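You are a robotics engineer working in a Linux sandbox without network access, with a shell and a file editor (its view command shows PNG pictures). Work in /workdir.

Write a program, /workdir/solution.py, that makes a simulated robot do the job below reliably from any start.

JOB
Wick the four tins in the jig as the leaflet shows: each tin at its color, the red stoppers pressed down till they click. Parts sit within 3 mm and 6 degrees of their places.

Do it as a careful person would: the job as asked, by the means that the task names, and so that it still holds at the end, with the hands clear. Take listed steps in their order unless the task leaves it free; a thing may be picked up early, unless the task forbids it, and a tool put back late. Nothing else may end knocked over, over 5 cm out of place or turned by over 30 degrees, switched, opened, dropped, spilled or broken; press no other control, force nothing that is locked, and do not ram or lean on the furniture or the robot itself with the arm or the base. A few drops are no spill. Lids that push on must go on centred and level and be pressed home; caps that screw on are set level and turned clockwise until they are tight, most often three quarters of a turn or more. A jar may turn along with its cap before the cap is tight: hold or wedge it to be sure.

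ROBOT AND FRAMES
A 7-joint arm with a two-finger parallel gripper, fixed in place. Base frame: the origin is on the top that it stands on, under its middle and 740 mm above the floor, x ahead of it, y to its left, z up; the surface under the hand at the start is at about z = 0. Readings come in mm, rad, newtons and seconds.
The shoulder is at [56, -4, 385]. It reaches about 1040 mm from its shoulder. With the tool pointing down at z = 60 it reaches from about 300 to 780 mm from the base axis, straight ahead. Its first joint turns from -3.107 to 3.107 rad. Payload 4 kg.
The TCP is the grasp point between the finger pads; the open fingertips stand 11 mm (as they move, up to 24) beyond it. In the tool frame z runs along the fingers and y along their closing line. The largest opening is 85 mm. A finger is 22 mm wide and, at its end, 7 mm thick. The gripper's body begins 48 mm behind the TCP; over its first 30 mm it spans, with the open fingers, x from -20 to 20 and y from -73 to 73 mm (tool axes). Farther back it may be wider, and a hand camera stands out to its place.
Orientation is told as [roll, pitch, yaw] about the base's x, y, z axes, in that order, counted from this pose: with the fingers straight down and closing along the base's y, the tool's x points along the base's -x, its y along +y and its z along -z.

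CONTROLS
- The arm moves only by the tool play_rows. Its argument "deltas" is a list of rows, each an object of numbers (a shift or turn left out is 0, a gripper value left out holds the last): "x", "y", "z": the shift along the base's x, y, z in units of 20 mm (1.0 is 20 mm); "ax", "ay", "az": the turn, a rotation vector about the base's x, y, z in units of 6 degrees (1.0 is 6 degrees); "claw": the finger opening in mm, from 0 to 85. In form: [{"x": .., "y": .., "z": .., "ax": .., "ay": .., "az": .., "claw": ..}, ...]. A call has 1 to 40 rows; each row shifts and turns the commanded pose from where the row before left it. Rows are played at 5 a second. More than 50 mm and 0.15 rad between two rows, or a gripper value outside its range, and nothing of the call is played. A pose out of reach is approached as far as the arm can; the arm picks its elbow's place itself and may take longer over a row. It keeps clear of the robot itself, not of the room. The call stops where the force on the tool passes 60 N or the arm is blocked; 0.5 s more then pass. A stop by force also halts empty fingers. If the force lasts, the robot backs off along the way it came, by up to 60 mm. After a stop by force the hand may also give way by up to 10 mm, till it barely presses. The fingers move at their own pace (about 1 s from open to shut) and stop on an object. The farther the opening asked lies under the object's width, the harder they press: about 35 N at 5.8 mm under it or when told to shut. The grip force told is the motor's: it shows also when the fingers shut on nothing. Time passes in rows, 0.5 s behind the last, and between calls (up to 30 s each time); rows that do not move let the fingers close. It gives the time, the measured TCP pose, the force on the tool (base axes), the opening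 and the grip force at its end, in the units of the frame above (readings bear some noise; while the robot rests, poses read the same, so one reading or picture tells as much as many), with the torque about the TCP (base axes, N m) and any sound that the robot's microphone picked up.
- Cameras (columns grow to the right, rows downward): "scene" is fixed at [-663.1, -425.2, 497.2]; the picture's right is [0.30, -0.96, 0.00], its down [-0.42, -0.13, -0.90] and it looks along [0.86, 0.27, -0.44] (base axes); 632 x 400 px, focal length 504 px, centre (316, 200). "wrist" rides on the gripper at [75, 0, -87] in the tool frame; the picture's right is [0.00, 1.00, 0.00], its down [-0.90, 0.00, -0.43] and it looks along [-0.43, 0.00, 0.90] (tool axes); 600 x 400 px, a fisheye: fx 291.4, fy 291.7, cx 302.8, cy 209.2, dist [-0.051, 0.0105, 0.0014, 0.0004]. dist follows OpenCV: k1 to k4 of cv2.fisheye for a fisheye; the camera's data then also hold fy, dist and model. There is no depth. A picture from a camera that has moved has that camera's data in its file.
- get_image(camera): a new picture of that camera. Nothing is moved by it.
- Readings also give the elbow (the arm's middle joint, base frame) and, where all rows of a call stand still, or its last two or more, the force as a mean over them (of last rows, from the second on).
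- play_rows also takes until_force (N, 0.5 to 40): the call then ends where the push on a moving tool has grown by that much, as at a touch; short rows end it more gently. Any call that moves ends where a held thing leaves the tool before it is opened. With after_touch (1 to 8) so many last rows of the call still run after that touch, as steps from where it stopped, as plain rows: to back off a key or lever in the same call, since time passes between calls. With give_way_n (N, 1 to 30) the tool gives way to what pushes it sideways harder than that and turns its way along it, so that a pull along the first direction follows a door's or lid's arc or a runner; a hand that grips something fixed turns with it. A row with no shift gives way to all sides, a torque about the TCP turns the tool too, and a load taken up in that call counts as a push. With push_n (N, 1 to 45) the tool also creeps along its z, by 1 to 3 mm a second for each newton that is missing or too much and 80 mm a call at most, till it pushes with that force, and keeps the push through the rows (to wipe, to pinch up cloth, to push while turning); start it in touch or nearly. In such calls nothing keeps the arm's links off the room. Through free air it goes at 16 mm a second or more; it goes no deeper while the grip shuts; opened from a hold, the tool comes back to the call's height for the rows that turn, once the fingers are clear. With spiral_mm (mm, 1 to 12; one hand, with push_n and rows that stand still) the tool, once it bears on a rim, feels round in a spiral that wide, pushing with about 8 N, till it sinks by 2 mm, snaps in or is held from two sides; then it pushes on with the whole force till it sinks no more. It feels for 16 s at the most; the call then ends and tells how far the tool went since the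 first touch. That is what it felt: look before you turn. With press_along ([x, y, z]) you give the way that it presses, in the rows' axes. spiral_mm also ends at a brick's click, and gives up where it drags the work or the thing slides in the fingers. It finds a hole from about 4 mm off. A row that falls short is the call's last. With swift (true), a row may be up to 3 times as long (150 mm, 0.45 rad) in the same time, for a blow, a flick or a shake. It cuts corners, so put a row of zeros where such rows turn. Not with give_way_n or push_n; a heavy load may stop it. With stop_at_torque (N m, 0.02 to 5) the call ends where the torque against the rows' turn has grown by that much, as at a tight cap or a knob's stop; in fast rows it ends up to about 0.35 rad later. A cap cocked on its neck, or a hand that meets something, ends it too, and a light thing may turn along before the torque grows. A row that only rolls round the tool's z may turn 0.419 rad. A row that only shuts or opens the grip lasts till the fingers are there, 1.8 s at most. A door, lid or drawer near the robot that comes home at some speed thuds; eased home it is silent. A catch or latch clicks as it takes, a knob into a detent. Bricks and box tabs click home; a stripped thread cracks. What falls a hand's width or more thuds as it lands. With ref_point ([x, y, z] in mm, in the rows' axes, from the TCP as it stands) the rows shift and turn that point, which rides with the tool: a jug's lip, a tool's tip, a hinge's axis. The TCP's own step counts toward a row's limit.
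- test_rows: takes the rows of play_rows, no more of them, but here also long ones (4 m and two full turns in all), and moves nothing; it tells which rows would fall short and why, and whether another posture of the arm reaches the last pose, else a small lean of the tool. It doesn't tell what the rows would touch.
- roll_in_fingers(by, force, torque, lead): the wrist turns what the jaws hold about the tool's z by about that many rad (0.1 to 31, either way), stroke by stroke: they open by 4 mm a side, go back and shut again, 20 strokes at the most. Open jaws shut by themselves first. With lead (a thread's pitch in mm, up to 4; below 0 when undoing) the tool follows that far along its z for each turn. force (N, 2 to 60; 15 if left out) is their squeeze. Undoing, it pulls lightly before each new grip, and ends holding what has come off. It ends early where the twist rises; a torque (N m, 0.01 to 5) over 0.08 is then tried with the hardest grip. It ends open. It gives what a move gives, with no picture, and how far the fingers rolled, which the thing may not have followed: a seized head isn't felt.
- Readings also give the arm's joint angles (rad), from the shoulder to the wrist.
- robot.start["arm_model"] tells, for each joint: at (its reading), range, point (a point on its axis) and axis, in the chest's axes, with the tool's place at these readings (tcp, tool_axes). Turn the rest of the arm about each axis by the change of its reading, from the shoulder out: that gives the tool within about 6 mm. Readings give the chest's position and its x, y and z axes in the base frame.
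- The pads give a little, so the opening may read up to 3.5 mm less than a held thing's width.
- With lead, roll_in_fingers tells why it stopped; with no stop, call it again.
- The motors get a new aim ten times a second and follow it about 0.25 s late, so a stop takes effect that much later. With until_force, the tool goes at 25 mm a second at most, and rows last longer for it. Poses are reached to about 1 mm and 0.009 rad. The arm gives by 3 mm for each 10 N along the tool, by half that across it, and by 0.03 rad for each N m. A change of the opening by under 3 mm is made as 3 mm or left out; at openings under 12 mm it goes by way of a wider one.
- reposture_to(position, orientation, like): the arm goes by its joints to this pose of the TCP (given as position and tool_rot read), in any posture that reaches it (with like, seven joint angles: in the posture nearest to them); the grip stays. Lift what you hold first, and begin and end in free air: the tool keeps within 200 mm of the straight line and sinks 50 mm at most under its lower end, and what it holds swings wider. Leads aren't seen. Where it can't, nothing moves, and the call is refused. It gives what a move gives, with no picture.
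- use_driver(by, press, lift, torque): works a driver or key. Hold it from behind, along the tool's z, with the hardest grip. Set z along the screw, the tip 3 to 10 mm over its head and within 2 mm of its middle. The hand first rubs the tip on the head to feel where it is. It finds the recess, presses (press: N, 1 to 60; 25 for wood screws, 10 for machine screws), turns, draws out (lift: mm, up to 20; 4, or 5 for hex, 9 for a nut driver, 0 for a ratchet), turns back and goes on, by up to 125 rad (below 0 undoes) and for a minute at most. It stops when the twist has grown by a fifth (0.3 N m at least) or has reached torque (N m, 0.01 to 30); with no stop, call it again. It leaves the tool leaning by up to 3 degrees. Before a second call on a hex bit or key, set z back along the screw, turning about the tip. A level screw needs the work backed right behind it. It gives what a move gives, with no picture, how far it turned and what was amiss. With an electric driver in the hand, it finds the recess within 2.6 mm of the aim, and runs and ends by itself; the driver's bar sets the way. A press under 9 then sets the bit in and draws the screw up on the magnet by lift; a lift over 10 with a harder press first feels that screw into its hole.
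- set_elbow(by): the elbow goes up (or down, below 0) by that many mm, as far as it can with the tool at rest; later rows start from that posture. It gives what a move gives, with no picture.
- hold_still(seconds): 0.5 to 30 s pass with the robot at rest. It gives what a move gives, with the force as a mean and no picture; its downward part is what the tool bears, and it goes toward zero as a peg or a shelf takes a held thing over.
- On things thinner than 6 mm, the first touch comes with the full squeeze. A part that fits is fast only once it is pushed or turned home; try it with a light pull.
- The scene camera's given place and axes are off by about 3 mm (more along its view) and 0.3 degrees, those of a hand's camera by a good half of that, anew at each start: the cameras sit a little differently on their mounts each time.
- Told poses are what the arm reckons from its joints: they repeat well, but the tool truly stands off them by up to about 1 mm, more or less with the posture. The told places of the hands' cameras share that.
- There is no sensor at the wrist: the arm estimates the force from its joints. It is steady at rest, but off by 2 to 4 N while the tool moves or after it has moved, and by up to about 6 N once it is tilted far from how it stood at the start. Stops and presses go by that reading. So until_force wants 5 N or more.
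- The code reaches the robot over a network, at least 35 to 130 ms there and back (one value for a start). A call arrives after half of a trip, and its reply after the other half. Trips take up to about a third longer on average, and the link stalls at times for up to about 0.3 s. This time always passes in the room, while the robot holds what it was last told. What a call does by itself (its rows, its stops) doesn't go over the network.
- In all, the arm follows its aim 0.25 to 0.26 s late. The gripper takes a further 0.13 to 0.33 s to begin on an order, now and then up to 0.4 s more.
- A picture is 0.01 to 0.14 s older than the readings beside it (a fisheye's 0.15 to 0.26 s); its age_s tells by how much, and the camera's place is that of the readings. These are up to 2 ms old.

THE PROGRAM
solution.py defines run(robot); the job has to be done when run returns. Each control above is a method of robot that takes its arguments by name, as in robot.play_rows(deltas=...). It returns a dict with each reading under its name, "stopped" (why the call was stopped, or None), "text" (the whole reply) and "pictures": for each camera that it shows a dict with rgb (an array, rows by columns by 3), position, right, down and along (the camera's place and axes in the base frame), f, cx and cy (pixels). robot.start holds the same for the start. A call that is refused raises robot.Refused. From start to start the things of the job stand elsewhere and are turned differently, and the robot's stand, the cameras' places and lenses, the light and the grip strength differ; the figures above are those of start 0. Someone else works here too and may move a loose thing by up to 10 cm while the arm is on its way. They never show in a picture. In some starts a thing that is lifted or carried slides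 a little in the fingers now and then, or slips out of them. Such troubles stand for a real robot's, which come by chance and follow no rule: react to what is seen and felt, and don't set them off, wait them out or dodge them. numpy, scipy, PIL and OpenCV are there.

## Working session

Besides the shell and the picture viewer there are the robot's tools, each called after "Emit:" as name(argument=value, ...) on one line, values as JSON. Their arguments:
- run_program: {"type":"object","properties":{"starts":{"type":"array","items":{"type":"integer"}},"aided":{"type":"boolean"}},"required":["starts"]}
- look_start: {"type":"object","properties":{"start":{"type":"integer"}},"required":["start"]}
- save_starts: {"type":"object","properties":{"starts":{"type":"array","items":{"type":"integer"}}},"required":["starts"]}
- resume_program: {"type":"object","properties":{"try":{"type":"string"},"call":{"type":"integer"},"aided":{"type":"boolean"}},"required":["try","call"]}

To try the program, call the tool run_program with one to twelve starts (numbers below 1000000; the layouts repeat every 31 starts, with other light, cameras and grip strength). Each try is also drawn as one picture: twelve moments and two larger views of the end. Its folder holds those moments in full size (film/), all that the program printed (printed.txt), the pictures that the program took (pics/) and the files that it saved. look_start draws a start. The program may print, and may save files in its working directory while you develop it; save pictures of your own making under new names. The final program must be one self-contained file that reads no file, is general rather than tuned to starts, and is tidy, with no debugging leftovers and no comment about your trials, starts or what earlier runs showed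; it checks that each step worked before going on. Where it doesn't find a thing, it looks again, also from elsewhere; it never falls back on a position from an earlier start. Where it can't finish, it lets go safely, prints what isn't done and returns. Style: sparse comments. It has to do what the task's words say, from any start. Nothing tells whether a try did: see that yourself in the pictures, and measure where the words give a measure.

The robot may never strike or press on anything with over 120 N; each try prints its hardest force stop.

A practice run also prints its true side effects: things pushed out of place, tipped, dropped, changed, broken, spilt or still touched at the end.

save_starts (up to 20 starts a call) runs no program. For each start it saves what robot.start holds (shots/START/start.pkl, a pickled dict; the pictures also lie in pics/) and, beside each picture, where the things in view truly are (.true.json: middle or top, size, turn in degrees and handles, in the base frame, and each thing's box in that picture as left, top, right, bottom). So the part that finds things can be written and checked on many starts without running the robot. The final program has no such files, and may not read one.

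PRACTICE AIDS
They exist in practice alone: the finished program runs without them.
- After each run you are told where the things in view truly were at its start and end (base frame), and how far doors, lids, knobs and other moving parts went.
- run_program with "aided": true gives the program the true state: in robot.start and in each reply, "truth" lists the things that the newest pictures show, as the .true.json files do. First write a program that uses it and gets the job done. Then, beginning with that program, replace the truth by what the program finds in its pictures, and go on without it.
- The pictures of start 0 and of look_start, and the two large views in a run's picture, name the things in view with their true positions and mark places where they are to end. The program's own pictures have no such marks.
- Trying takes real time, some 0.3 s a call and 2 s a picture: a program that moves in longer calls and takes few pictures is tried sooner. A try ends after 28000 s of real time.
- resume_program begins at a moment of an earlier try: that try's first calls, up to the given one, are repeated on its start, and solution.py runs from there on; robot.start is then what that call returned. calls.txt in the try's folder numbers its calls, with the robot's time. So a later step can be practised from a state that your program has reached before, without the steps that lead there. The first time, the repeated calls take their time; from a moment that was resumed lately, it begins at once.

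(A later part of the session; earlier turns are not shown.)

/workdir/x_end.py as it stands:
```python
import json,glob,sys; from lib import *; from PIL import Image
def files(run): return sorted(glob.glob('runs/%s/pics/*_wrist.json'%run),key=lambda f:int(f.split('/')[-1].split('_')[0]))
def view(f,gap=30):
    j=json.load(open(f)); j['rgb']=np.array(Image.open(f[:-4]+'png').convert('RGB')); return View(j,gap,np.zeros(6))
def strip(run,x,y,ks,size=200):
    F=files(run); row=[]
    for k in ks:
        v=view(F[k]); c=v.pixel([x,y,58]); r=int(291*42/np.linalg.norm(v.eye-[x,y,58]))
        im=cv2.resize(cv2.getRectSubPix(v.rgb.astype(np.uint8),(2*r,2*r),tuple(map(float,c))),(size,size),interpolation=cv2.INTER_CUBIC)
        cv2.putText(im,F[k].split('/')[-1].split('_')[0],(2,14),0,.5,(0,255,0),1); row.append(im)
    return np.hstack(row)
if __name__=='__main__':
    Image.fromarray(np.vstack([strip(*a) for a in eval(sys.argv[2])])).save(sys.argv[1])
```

Emit:
run_program(starts=[25025,26026,27027,28028,29029,30030,31031,32032,33033,34034])

```text
start 25025: the program ran to its end; ended at 1055 s after 744 calls; force stops 0; side effects: none; picture: runs/038_start25025/film.png
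truly, at the start (base frame, mm): teal tin middle [445.0, 503.0, 21.0], turned -91.0 degrees; waxed wick middle [364.0, 425.0, 37.0], turned 78.0 degrees; wick bar middle [345.0, -35.0, 6.0], turned 14.0 degrees; pink tin middle [173.0, 591.0, 21.0], turned 47.0 degrees; waxed wick middle [374.0, 476.0, 37.0], turned 55.0 degrees; wick bar middle [185.0, -101.0, 6.0], turned -22.0 degrees; yellow tin middle [377.0, 605.0, 21.0], turned 39.0 degrees; waxed wick middle [339.0, 320.0, 37.0], turned -104.0 degrees; wick bar middle [150.0, 72.0, 6.0], turned -87.0 degrees; blue tin middle [270.0, 575.0, 21.0], turned 38.0 degrees; waxed wick middle [356.0, 259.0, 37.0], turned -23.0 degrees; wick bar middle [377.0, 35.0, 6.0], turned -180.0 degrees; red wick stopper middle [378.0, 159.0, 7.0], turned 84.0 degrees; red wick stopper middle [452.0, 85.0, 7.0], turned -172.0 degrees; red wick stopper middle [346.0, 89.0, 7.0], turned -160.0 degrees; red wick stopper middle [449.0, 173.0, 7.0], turned -166.0 degrees
truly, at the end (base frame, mm): teal tin middle [282.0, 445.0, 29.0], turned -85.0 degrees; waxed wick middle [284.0, 175.0, 49.0], turned 59.0 degrees; wick bar middle [283.0, 265.0, 51.0], turned 0.0 degrees; pink tin middle [284.0, 355.0, 29.0], turned 3.0 degrees; waxed wick middle [284.0, 265.0, 49.0], turned 58.0 degrees; wick bar middle [285.0, 355.0, 51.0], turned -180.0 degrees; yellow tin middle [283.0, 266.0, 29.0], turned 25.0 degrees; wick bar middle [283.0, 444.0, 51.0], turned 0.0 degrees; blue tin middle [283.0, 176.0, 29.0], turned 0.0 degrees; waxed wick middle [283.0, 445.0, 49.0], turned 0.0 degrees; wick bar middle [283.0, 175.0, 51.0], turned 180.0 degrees; red wick stopper middle [284.0, 265.0, 64.0], turned 116.0 degrees; red wick stopper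 middle [285.0, 355.0, 64.0], turned -128.0 degrees; red wick stopper middle [284.0, 175.0, 64.0], turned -144.0 degrees; red wick stopper middle [283.0, 445.0, 64.0], turned -125.0 degrees; wick rest middle [398.0, 325.0, 4.0], turned -90.0 degrees
Looking again: the tin is no longer where it was.
All four tins are wicked.

start 26026: the program ran to its end; ended at 1086 s after 731 calls; force stops 0; side effects: none; picture: runs/038_start26026/film.png
truly, at the start (base frame, mm): teal tin middle [398.0, 552.0, 21.0], turned -146.0 degrees; waxed wick middle [359.0, 424.0, 37.0], turned -61.0 degrees; wick bar middle [425.0, 196.0, 6.0], turned -11.0 degrees; pink tin middle [287.0, 701.0, 21.0], turned -89.0 degrees; waxed wick middle [398.0, 400.0, 41.0], turned -90.0 degrees; wick bar middle [163.0, -9.0, 6.0], turned 51.0 degrees; yellow tin middle [415.0, 697.0, 21.0], turned 16.0 degrees; waxed wick middle [461.0, 302.0, 37.0], turned 41.0 degrees; wick bar middle [409.0, 80.0, 6.0], turned 107.0 degrees; blue tin middle [196.0, 555.0, 21.0], turned -20.0 degrees; waxed wick middle [340.0, 269.0, 37.0], turned 64.0 degrees; wick bar middle [341.0, -9.0, 6.0], turned -6.0 degrees; red wick stopper middle [384.0, 238.0, 7.0], turned 137.0 degrees; red wick stopper middle [260.0, 88.0, 7.0], turned 99.0 degrees; red wick stopper middle [341.0, 204.0, 7.0], turned 116.0 degrees; red wick stopper middle [533.0, 111.0, 7.0], turned -79.0 degrees
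truly, at the end (base frame, mm): teal tin middle [284.0, 495.0, 29.0], turned -148.0 degrees; wick bar middle [285.0, 495.0, 51.0], turned 0.0 degrees; pink tin middle [283.0, 406.0, 29.0], turned -107.0 degrees; waxed wick middle [285.0, 494.0, 49.0], turned -68.0 degrees; wick bar middle [284.0, 405.0, 51.0], turned 179.0 degrees; yellow tin middle [284.0, 314.0, 29.0], turned 136.0 degrees; waxed wick middle [283.0, 225.0, 49.0], turned 49.0 degrees; wick bar middle [284.0, 315.0, 51.0], turned -180.0 degrees; blue tin middle [283.0, 226.0, 29.0], turned -57.0 degrees; waxed wick middle [284.0, 315.0, 49.0], turned 80.0 degrees; wick bar middle [284.0, 225.0, 51.0], turned 0.0 degrees; red wick stopper middle [283.0, 225.0, 64.0], turned 152.0 degrees; red wick stopper middle [284.0, 315.0, 64.0], turned 108.0 degrees; red wick stopper middle [284.0, 405.0, 64.0], turned 136.0 degrees; red wick stopper middle [285.0, 494.0, 64.0], turned -8.0 degrees; wick rest middle [398.0, 374.0, 4.0], turned -90.0 degrees
truly, parts that move: light switch rocker turns from -7 (shut) to 7 (open) degrees: 7 at the start, 7 to 7 on the way, 7 at the end
Looking again: the bar is no longer where it was.
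All four tins are wicked.

start 27027: the program ran to its end; ended at 942 s after 681 calls; force stops 0; side effects: none; picture: runs/038_start27027/film.png
truly, at the start (base frame, mm): teal tin middle [403.0, 460.0, 21.0], turned -90.0 degrees; waxed wick middle [404.0, 383.0, 37.0], turned -28.0 degrees; wick bar middle [402.0, -187.0, 6.0], turned -170.0 degrees; pink tin middle [308.0, 629.0, 21.0], turned 7.0 degrees; waxed wick middle [446.0, 359.0, 37.0], turned 52.0 degrees; wick bar middle [453.0, -103.0, 6.0], turned -177.0 degrees; yellow tin middle [455.0, 552.0, 21.0], turned -26.0 degrees; waxed wick middle [348.0, 154.0, 37.0], turned 98.0 degrees; wick bar middle [254.0, -38.0, 6.0], turned 99.0 degrees; blue tin middle [156.0, 419.0, 21.0], turned 123.0 degrees; waxed wick middle [437.0, 248.0, 37.0], turned 108.0 degrees; wick bar middle [338.0, 7.0, 6.0], turned -115.0 degrees; red wick stopper middle [339.0, 104.0, 7.0], turned -11.0 degrees; red wick stopper middle [423.0, 66.0, 7.0], turned -169.0 degrees; red wick stopper middle [439.0, 111.0, 7.0], turned -139.0 degrees; red wick stopper middle [405.0, -57.0, 7.0], turned 94.0 degrees
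truly, at the end (base frame, mm): teal tin middle [283.0, 396.0, 29.0], turned -83.0 degrees; wick bar middle [283.0, 215.0, 51.0], turned -180.0 degrees; pink tin middle [283.0, 305.0, 29.0], turned -15.0 degrees; waxed wick middle [283.0, 216.0, 49.0], turned 47.0 degrees; wick bar middle [283.0, 126.0, 51.0], turned 180.0 degrees; yellow tin middle [283.0, 216.0, 29.0], turned -34.0 degrees; waxed wick middle [283.0, 126.0, 49.0], turned 98.0 degrees; wick bar middle [283.0, 396.0, 51.0], turned 0.0 degrees; blue tin middle [283.0, 126.0, 29.0], turned 78.0 degrees; waxed wick middle [283.0, 397.0, 49.0], turned 136.0 degrees; wick bar middle [282.0, 306.0, 51.0], turned 0.0 degrees; red wick stopper middle [283.0, 397.0, 64.0], turned 34.0 degrees; red wick stopper middle [283.0, 216.0, 64.0], turned -135.0 degrees; red wick stopper middle [282.0, 306.0, 64.0], turned -103.0 degrees; red wick stopper middle [283.0, 126.0, 64.0], turned 176.0 degrees; wick rest middle [374.0, 292.0, 4.0], turned -86.0 degrees
All four tins are wicked.

start 28028: the program ran to its end; ended at 921 s after 676 calls; force stops 0; side effects: none; picture: runs/038_start28028/film.png
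truly, at the start (base frame, mm): teal tin middle [404.0, 505.0, 21.0], turned -115.0 degrees; waxed wick middle [362.0, 423.0, 37.0], turned 38.0 degrees; wick bar middle [140.0, 102.0, 6.0], turned 93.0 degrees; pink tin middle [177.0, 682.0, 21.0], turned -96.0 degrees; waxed wick middle [343.0, 289.0, 37.0], turned -110.0 degrees; wick bar middle [357.0, 96.0, 6.0], turned -8.0 degrees; yellow tin middle [450.0, 616.0, 21.0], turned -82.0 degrees; waxed wick middle [454.0, 277.0, 37.0], turned -105.0 degrees; wick bar middle [366.0, 1.0, 6.0], turned -4.0 degrees; blue tin middle [103.0, 454.0, 21.0], turned 56.0 degrees; waxed wick middle [440.0, 190.0, 37.0], turned 0.0 degrees; wick bar middle [301.0, -83.0, 6.0], turned 16.0 degrees; red wick stopper middle [396.0, 192.0, 7.0], turned 146.0 degrees; red wick stopper middle [369.0, 44.0, 7.0], turned 59.0 degrees; red wick stopper middle [412.0, 145.0, 7.0], turned 105.0 degrees; red wick stopper middle [426.0, 44.0, 7.0], turned -28.0 degrees
truly, at the end (base frame, mm): teal tin middle [283.0, 445.0, 29.0], turned -109.0 degrees; waxed wick middle [283.0, 264.0, 49.0], turned 33.0 degrees; wick bar middle [284.0, 444.0, 51.0], turned 180.0 degrees; pink tin middle [283.0, 355.0, 29.0], turned -119.0 degrees; waxed wick middle [284.0, 174.0, 49.0], turned -108.0 degrees; wick bar middle [283.0, 174.0, 51.0], turned 0.0 degrees; yellow tin middle [283.0, 265.0, 29.0], turned -97.0 degrees; wick bar middle [283.0, 354.0, 51.0], turned 0.0 degrees; blue tin middle [283.0, 175.0, 29.0], turned 4.0 degrees; waxed wick middle [284.0, 444.0, 49.0], turned 27.0 degrees; wick bar middle [283.0, 263.0, 51.0], turned 0.0 degrees; red wick stopper middle [284.0, 444.0, 64.0], turned 175.0 degrees; red wick stopper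 middle [283.0, 264.0, 64.0], turned 98.0 degrees; red wick stopper middle [283.0, 174.0, 64.0], turned 127.0 degrees; red wick stopper middle [284.0, 354.0, 64.0], turned 26.0 degrees; wick rest middle [398.0, 325.0, 4.0], turned -90.0 degrees
All four tins are wicked.

start 29029: the program ran to its end; ended at 1021 s after 756 calls; force stops 0; side effects: none; picture: runs/038_start29029/film.png
truly, at the start (base frame, mm): teal tin middle [358.0, 471.0, 21.0], turned 36.0 degrees; waxed wick middle [344.0, 386.0, 37.0], turned -122.0 degrees; wick bar middle [389.0, -18.0, 6.0], turned 89.0 degrees; pink tin middle [286.0, 590.0, 21.0], turned 176.0 degrees; waxed wick middle [461.0, 303.0, 37.0], turned 140.0 degrees; wick bar middle [322.0, -10.0, 6.0], turned 96.0 degrees; yellow tin middle [518.0, 532.0, 21.0], turned -67.0 degrees; waxed wick middle [454.0, 194.0, 37.0], turned -75.0 degrees; wick bar middle [216.0, -31.0, 6.0], turned -138.0 degrees; blue tin middle [84.0, 479.0, 21.0], turned -29.0 degrees; waxed wick middle [398.0, 200.0, 41.0], turned -90.0 degrees; wick bar middle [385.0, -123.0, 6.0], turned -145.0 degrees; red wick stopper middle [342.0, 197.0, 7.0], turned 7.0 degrees; red wick stopper middle [233.0, 29.0, 7.0], turned -171.0 degrees; red wick stopper middle [384.0, 66.0, 7.0], turned 137.0 degrees; red wick stopper middle [455.0, 71.0, 7.0], turned 34.0 degrees
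truly, at the end (base frame, mm): teal tin middle [283.0, 395.0, 29.0], turned 21.0 degrees; wick bar middle [283.0, 304.0, 51.0], turned 180.0 degrees; pink tin middle [283.0, 305.0, 29.0], turned 173.0 degrees; waxed wick middle [284.0, 216.0, 49.0], turned 154.0 degrees; wick bar middle [283.0, 215.0, 51.0], turned 180.0 degrees; yellow tin middle [283.0, 215.0, 29.0], turned -75.0 degrees; waxed wick middle [284.0, 396.0, 49.0], turned -44.0 degrees; wick bar middle [283.0, 396.0, 51.0], turned 180.0 degrees; blue tin middle [283.0, 125.0, 29.0], turned -90.0 degrees; waxed wick middle [283.0, 125.0, 49.0], turned -86.0 degrees; wick bar middle [283.0, 126.0, 51.0], turned 179.0 degrees; red wick stopper middle [284.0, 396.0, 64.0], turned 38.0 degrees; red wick stopper middle [283.0, 305.0, 64.0], turned -143.0 degrees; red wick stopper middle [283.0, 125.0, 64.0], turned 88.0 degrees; red wick stopper middle [284.0, 216.0, 64.0], turned 67.0 degrees; wick rest middle [398.0, 275.0, 4.0], turned -90.0 degrees
Looking again: the tin is no longer where it was.
All four tins are wicked.

start 30030: the program ran to its end; ended at 1328 s after 938 calls; force stops 0; side effects: none; picture: runs/038_start30030/film.png
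truly, at the start (base frame, mm): teal tin middle [365.0, 407.0, 21.0], turned 162.0 degrees; waxed wick middle [398.0, 300.0, 41.0], turned -90.0 degrees; wick bar middle [336.0, 226.0, 6.0], turned 91.0 degrees; pink tin middle [261.0, 566.0, 21.0], turned -73.0 degrees; waxed wick middle [398.0, 250.0, 41.0], turned -90.0 degrees; wick bar middle [503.0, -82.0, 6.0], turned -62.0 degrees; yellow tin middle [450.0, 538.0, 21.0], turned -63.0 degrees; waxed wick middle [454.0, 215.0, 37.0], turned 127.0 degrees; wick bar middle [137.0, -155.0, 6.0], turned -129.0 degrees; blue tin middle [236.0, 463.0, 21.0], turned -87.0 degrees; waxed wick middle [446.0, 147.0, 37.0], turned 61.0 degrees; wick bar middle [366.0, -182.0, 6.0], turned 172.0 degrees; red wick stopper middle [375.0, 76.0, 7.0], turned 118.0 degrees; red wick stopper middle [390.0, 8.0, 7.0], turned -156.0 degrees; red wick stopper middle [438.0, 63.0, 7.0], turned -67.0 degrees; red wick stopper middle [379.0, -34.0, 7.0], turned -146.0 degrees
truly, at the end (base frame, mm): teal tin middle [283.0, 346.0, 29.0], turned 169.0 degrees; waxed wick middle [284.0, 345.0, 49.0], turned -77.0 degrees; wick bar middle [283.0, 254.0, 51.0], turned 180.0 degrees; pink tin middle [283.0, 255.0, 29.0], turned -96.0 degrees; waxed wick middle [284.0, 74.0, 49.0], turned -95.0 degrees; wick bar middle [283.0, 74.0, 51.0], turned 0.0 degrees; yellow tin middle [283.0, 165.0, 29.0], turned -86.0 degrees; waxed wick middle [283.0, 164.0, 49.0], turned 140.0 degrees; wick bar middle [283.0, 345.0, 51.0], turned 0.0 degrees; blue tin middle [284.0, 75.0, 29.0], turned -139.0 degrees; waxed wick middle [283.0, 254.0, 49.0], turned 82.0 degrees; wick bar middle [283.0, 164.0, 51.0], turned 180.0 degrees; red wick stopper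 middle [284.0, 74.0, 64.0], turned 152.0 degrees; red wick stopper middle [283.0, 164.0, 64.0], turned -118.0 degrees; red wick stopper middle [284.0, 345.0, 64.0], turned -22.0 degrees; red wick stopper middle [283.0, 254.0, 64.0], turned -95.0 degrees
Looking again: the arm stopped (stopped in row 4: the held thing left the tool; the commanded pose is now the measured one).
Looking again: the bar is no longer where it was.
All four tins are wicked.

start 31031: the program ran to its end; ended at 892 s after 677 calls; force stops 0; side effects: none; picture: runs/038_start31031/film.png
truly, at the start (base frame, mm): teal tin middle [419.0, -53.0, 21.0], turned -142.0 degrees; waxed wick middle [380.0, -102.0, 37.0], turned 75.0 degrees; wick bar middle [-59.0, -200.0, 6.0], turned 167.0 degrees; pink tin middle [462.0, 97.0, 21.0], turned -9.0 degrees; waxed wick middle [310.0, -168.0, 37.0], turned 101.0 degrees; wick bar middle [-107.0, -284.0, 6.0], turned -136.0 degrees; yellow tin middle [503.0, -138.0, 21.0], turned 34.0 degrees; waxed wick middle [273.0, -360.0, 37.0], turned 164.0 degrees; wick bar middle [56.0, -527.0, 6.0], turned 159.0 degrees; blue tin middle [331.0, 122.0, 21.0], turned -77.0 degrees; waxed wick middle [187.0, -335.0, 37.0], turned 69.0 degrees; wick bar middle [-109.0, -412.0, 6.0], turned 122.0 degrees; red wick stopper middle [204.0, -292.0, 7.0], turned -26.0 degrees; red wick stopper middle [54.0, -372.0, 7.0], turned -135.0 degrees; red wick stopper middle [52.0, -419.0, 7.0], turned 122.0 degrees; red wick stopper middle [16.0, -404.0, 7.0], turned 10.0 degrees
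truly, at the end (base frame, mm): teal tin middle [303.0, -98.0, 29.0], turned -164.0 degrees; waxed wick middle [176.0, -225.0, 49.0], turned 89.0 degrees; wick bar middle [303.0, -97.0, 51.0], turned -45.0 degrees; pink tin middle [240.0, -161.0, 29.0], turned -69.0 degrees; waxed wick middle [239.0, -162.0, 49.0], turned 81.0 degrees; wick bar middle [111.0, -288.0, 51.0], turned -45.0 degrees; yellow tin middle [176.0, -225.0, 29.0], turned -11.0 degrees; waxed wick middle [303.0, -97.0, 49.0], turned -149.0 degrees; wick bar middle [239.0, -161.0, 51.0], turned 135.0 degrees; blue tin middle [112.0, -288.0, 29.0], turned -175.0 degrees; waxed wick middle [111.0, -289.0, 49.0], turned 64.0 degrees; wick bar middle [176.0, -225.0, 51.0], turned 135.0 degrees; red wick stopper middle [176.0, -225.0, 64.0], turned -22.0 degrees; red wick stopper middle [111.0, -289.0, 64.0], turned -120.0 degrees; red wick stopper middle [239.0, -162.0, 64.0], turned 117.0 degrees; red wick stopper middle [303.0, -97.0, 64.0], turned 98.0 degrees
All four tins are wicked.

start 32032: the program ran to its end; ended at 3047 s after 1832 calls; force stops 0; side effects: none; picture: runs/038_start32032/film.png
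truly, at the start (base frame, mm): teal tin middle [402.0, 536.0, 21.0], turned -56.0 degrees; waxed wick middle [317.0, 432.0, 25.0], turned 21.0 degrees; wick bar middle [159.0, 229.0, 6.0], turned -69.0 degrees; pink tin middle [289.0, 709.0, 21.0], turned 173.0 degrees; waxed wick middle [457.0, 418.0, 37.0], turned -70.0 degrees; wick bar middle [369.0, 109.0, 6.0], turned -69.0 degrees; yellow tin middle [444.0, 632.0, 21.0], turned -98.0 degrees; waxed wick middle [375.0, 337.0, 41.0], turned -94.0 degrees; wick bar middle [395.0, -11.0, 6.0], turned 107.0 degrees; blue tin middle [192.0, 599.0, 21.0], turned 80.0 degrees; waxed wick middle [441.0, 321.0, 37.0], turned 40.0 degrees; wick bar middle [263.0, 91.0, 6.0], turned 166.0 degrees; red wick stopper middle [333.0, 225.0, 7.0], turned -109.0 degrees; red wick stopper middle [416.0, 209.0, 7.0], turned 88.0 degrees; red wick stopper middle [437.0, 253.0, 7.0], turned 111.0 degrees; red wick stopper middle [436.0, 96.0, 7.0], turned -88.0 degrees
truly, at the end (base frame, mm): teal tin middle [283.0, 496.0, 29.0], turned -41.0 degrees; wick bar middle [283.0, 496.0, 51.0], turned -179.0 degrees; pink tin middle [283.0, 406.0, 29.0], turned 158.0 degrees; waxed wick middle [283.0, 225.0, 49.0], turned -66.0 degrees; wick bar middle [283.0, 315.0, 51.0], turned 0.0 degrees; yellow tin middle [282.0, 315.0, 29.0], turned -99.0 degrees; waxed wick middle [284.0, 496.0, 49.0], turned -167.0 degrees; wick bar middle [283.0, 225.0, 51.0], turned -180.0 degrees; blue tin middle [282.0, 225.0, 29.0], turned 50.0 degrees; waxed wick middle [283.0, 315.0, 49.0], turned 46.0 degrees; wick bar middle [284.0, 405.0, 51.0], turned -180.0 degrees; red wick stopper middle [284.0, 496.0, 64.0], turned -82.0 degrees; red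 wick stopper middle [283.0, 225.0, 64.0], turned 113.0 degrees; red wick stopper middle [284.0, 405.0, 64.0], turned 143.0 degrees; red wick stopper middle [283.0, 315.0, 64.0], turned -46.0 degrees; wick rest middle [378.0, 362.0, 4.0], turned -94.0 degrees
Looking again: the arm stopped (stopped in row 4: the held thing left the tool; the commanded pose is now the measured one).
Looking again: the arm stopped (stopped in row 4: the held thing left the tool; the commanded pose is now the measured one).
Looking again: the arm stopped (stopped in row 4: the held thing left the tool; the commanded pose is now the measured one).
Looking again: the arm stopped (stopped in row 5: the held thing left the tool; the commanded pose is now the measured one).
Looking again: no wick was found within reach.
Looking again: no wick was found within reach.
All four tins are wicked.

start 33033: the program ran to its end; ended at 877 s after 656 calls; force stops 0; side effects: none; picture: runs/038_start33033/film.png
truly, at the start (base frame, mm): teal tin middle [625.0, 165.0, 21.0], turned 37.0 degrees; waxed wick middle [610.0, 36.0, 37.0], turned 128.0 degrees; wick bar middle [379.0, -277.0, 6.0], turned 128.0 degrees; pink tin middle [623.0, 419.0, 21.0], turned 177.0 degrees; waxed wick middle [563.0, -15.0, 37.0], turned 72.0 degrees; wick bar middle [178.0, -217.0, 6.0], turned -61.0 degrees; yellow tin middle [755.0, 144.0, 21.0], turned 118.0 degrees; waxed wick middle [494.0, 1.0, 41.0], turned -135.0 degrees; wick bar middle [233.0, -128.0, 6.0], turned -76.0 degrees; blue tin middle [474.0, 290.0, 21.0], turned 22.0 degrees; waxed wick middle [422.0, 10.0, 37.0], turned 110.0 degrees; wick bar middle [341.0, -351.0, 6.0], turned -119.0 degrees; red wick stopper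 middle [382.0, -85.0, 7.0], turned 10.0 degrees; red wick stopper middle [343.0, -59.0, 7.0], turned -171.0 degrees; red wick stopper middle [511.0, -67.0, 7.0], turned -35.0 degrees; red wick stopper middle [419.0, -162.0, 7.0], turned 97.0 degrees
truly, at the end (base frame, mm): teal tin middle [515.0, 185.0, 29.0], turned 36.0 degrees; wick bar middle [324.0, -7.0, 51.0], turned 135.0 degrees; pink tin middle [451.0, 122.0, 29.0], turned 155.0 degrees; waxed wick middle [388.0, 58.0, 49.0], turned 90.0 degrees; wick bar middle [451.0, 121.0, 51.0], turned -45.0 degrees; yellow tin middle [387.0, 58.0, 29.0], turned 103.0 degrees; waxed wick middle [325.0, -7.0, 49.0], turned -138.0 degrees; wick bar middle [516.0, 185.0, 51.0], turned -45.0 degrees; blue tin middle [324.0, -6.0, 29.0], turned -11.0 degrees; waxed wick middle [516.0, 185.0, 49.0], turned 127.0 degrees; wick bar middle [387.0, 58.0, 51.0], turned -45.0 degrees; red wick stopper middle [325.0, -7.0, 64.0], turned 23.0 degrees; red wick stopper middle [516.0, 185.0, 64.0], turned -125.0 degrees; red wick stopper middle [388.0, 58.0, 64.0], turned -24.0 degrees; red wick stopper middle [450.0, 121.0, 64.0], turned 129.0 degrees; wick rest middle [511.0, 19.0, 4.0], turned -135.0 degrees
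All four tins are wicked.

start 34034: the program ran to its end; ended at 926 s after 682 calls; force stops 0; side effects: none; picture: runs/038_start34034/film.png
truly, at the start (base frame, mm): teal tin middle [422.0, 509.0, 21.0], turned 83.0 degrees; waxed wick middle [358.0, 493.0, 37.0], turned 154.0 degrees; wick bar middle [317.0, 61.0, 6.0], turned -162.0 degrees; pink tin middle [188.0, 587.0, 21.0], turned 64.0 degrees; waxed wick middle [449.0, 415.0, 37.0], turned -42.0 degrees; wick bar middle [227.0, -50.0, 6.0], turned -151.0 degrees; yellow tin middle [406.0, 701.0, 21.0], turned 167.0 degrees; waxed wick middle [352.0, 305.0, 37.0], turned 85.0 degrees; wick bar middle [188.0, 32.0, 6.0], turned -65.0 degrees; blue tin middle [276.0, 581.0, 21.0], turned 92.0 degrees; waxed wick middle [463.0, 280.0, 37.0], turned 95.0 degrees; wick bar middle [373.0, -46.0, 6.0], turned -143.0 degrees; red wick stopper middle [343.0, 259.0, 7.0], turned 159.0 degrees; red wick stopper middle [411.0, 119.0, 7.0], turned -17.0 degrees; red wick stopper middle [456.0, 236.0, 7.0], turned -2.0 degrees; red wick stopper middle [340.0, 125.0, 7.0], turned -148.0 degrees
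truly, at the end (base frame, mm): teal tin middle [283.0, 445.0, 29.0], turned 90.0 degrees; waxed wick middle [283.0, 175.0, 49.0], turned 142.0 degrees; wick bar middle [283.0, 175.0, 51.0], turned -180.0 degrees; pink tin middle [283.0, 354.0, 29.0], turned 49.0 degrees; wick bar middle [283.0, 354.0, 51.0], turned 0.0 degrees; yellow tin middle [283.0, 266.0, 29.0], turned -111.0 degrees; waxed wick middle [284.0, 265.0, 49.0], turned 86.0 degrees; wick bar middle [284.0, 443.0, 51.0], turned 180.0 degrees; blue tin middle [283.0, 175.0, 29.0], turned 55.0 degrees; waxed wick middle [284.0, 444.0, 49.0], turned 124.0 degrees; wick bar middle [283.0, 265.0, 51.0], turned 0.0 degrees; red wick stopper middle [284.0, 444.0, 64.0], turned -171.0 degrees; red wick stopper middle [283.0, 175.0, 64.0], turned 16.0 degrees; red wick stopper middle [284.0, 265.0, 64.0], turned 24.0 degrees; red wick stopper middle [283.0, 355.0, 64.0], turned -118.0 degrees; wick rest middle [398.0, 325.0, 4.0], turned -90.0 degrees
truly, parts that move: light switch rocker turns from -7 (shut) to 7 (open) degrees: 7 at the start, 7 to 7 on the way, 7 at the end
All four tins are wicked.
```

```bash
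cd /workdir && python3 - <<'EOF'
from x_end import *
P={25025:(283,355),26026:(283,405),27027:(283,305),28028:(283,355),29029:(283,305),32032:(283,405),33033:(451,121),34034:(283,355)}
S=[strip('038_start%d'%s,x,y,(-15,-13,-11),170) for s,(x,y) in P.items()]
Image.fromarray(np.vstack([np.hstack(S[k:k+2]) for k in range(0,8,2)])).save('v_end038.png')
EOF
cmp solution.py runs/038_start34034/solution.py && echo same; grep -c "DBG\|truth\|open(" solution.py
```

```text
same
0
```

View /workdir/v_end038.png

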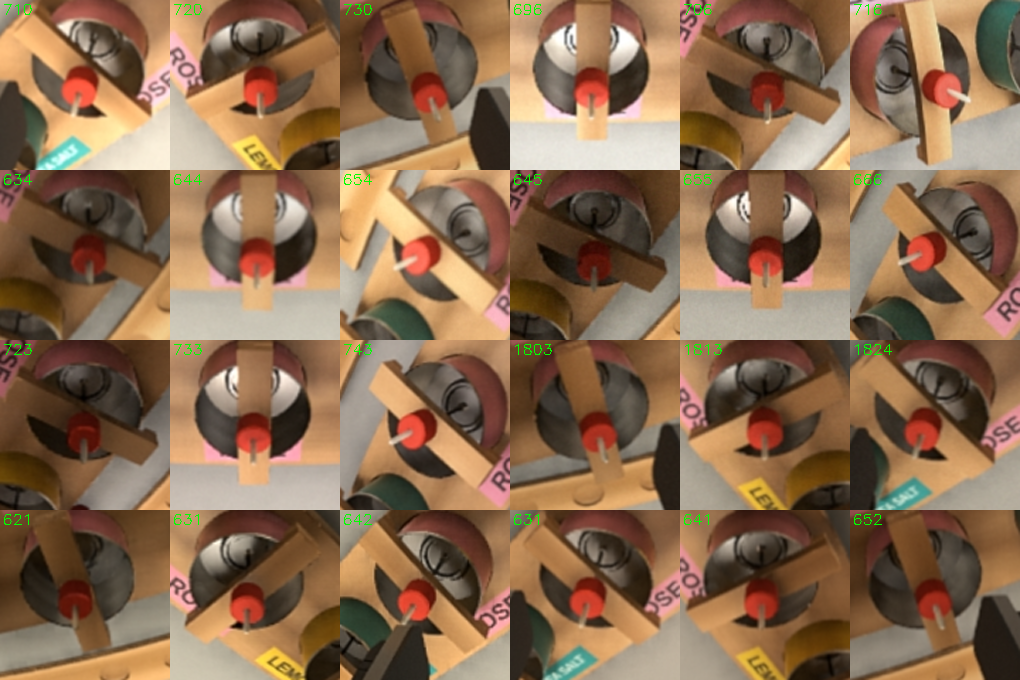

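```bash
cd /workdir && cmp solution.py final_038.py && echo identical && python3 -m py_compile solution.py && wc -l solution.py && grep -nE "truth|DBG|open\(|pickle|imwrite" solution.py | head
```

```text
identical
1726 solution.py
```

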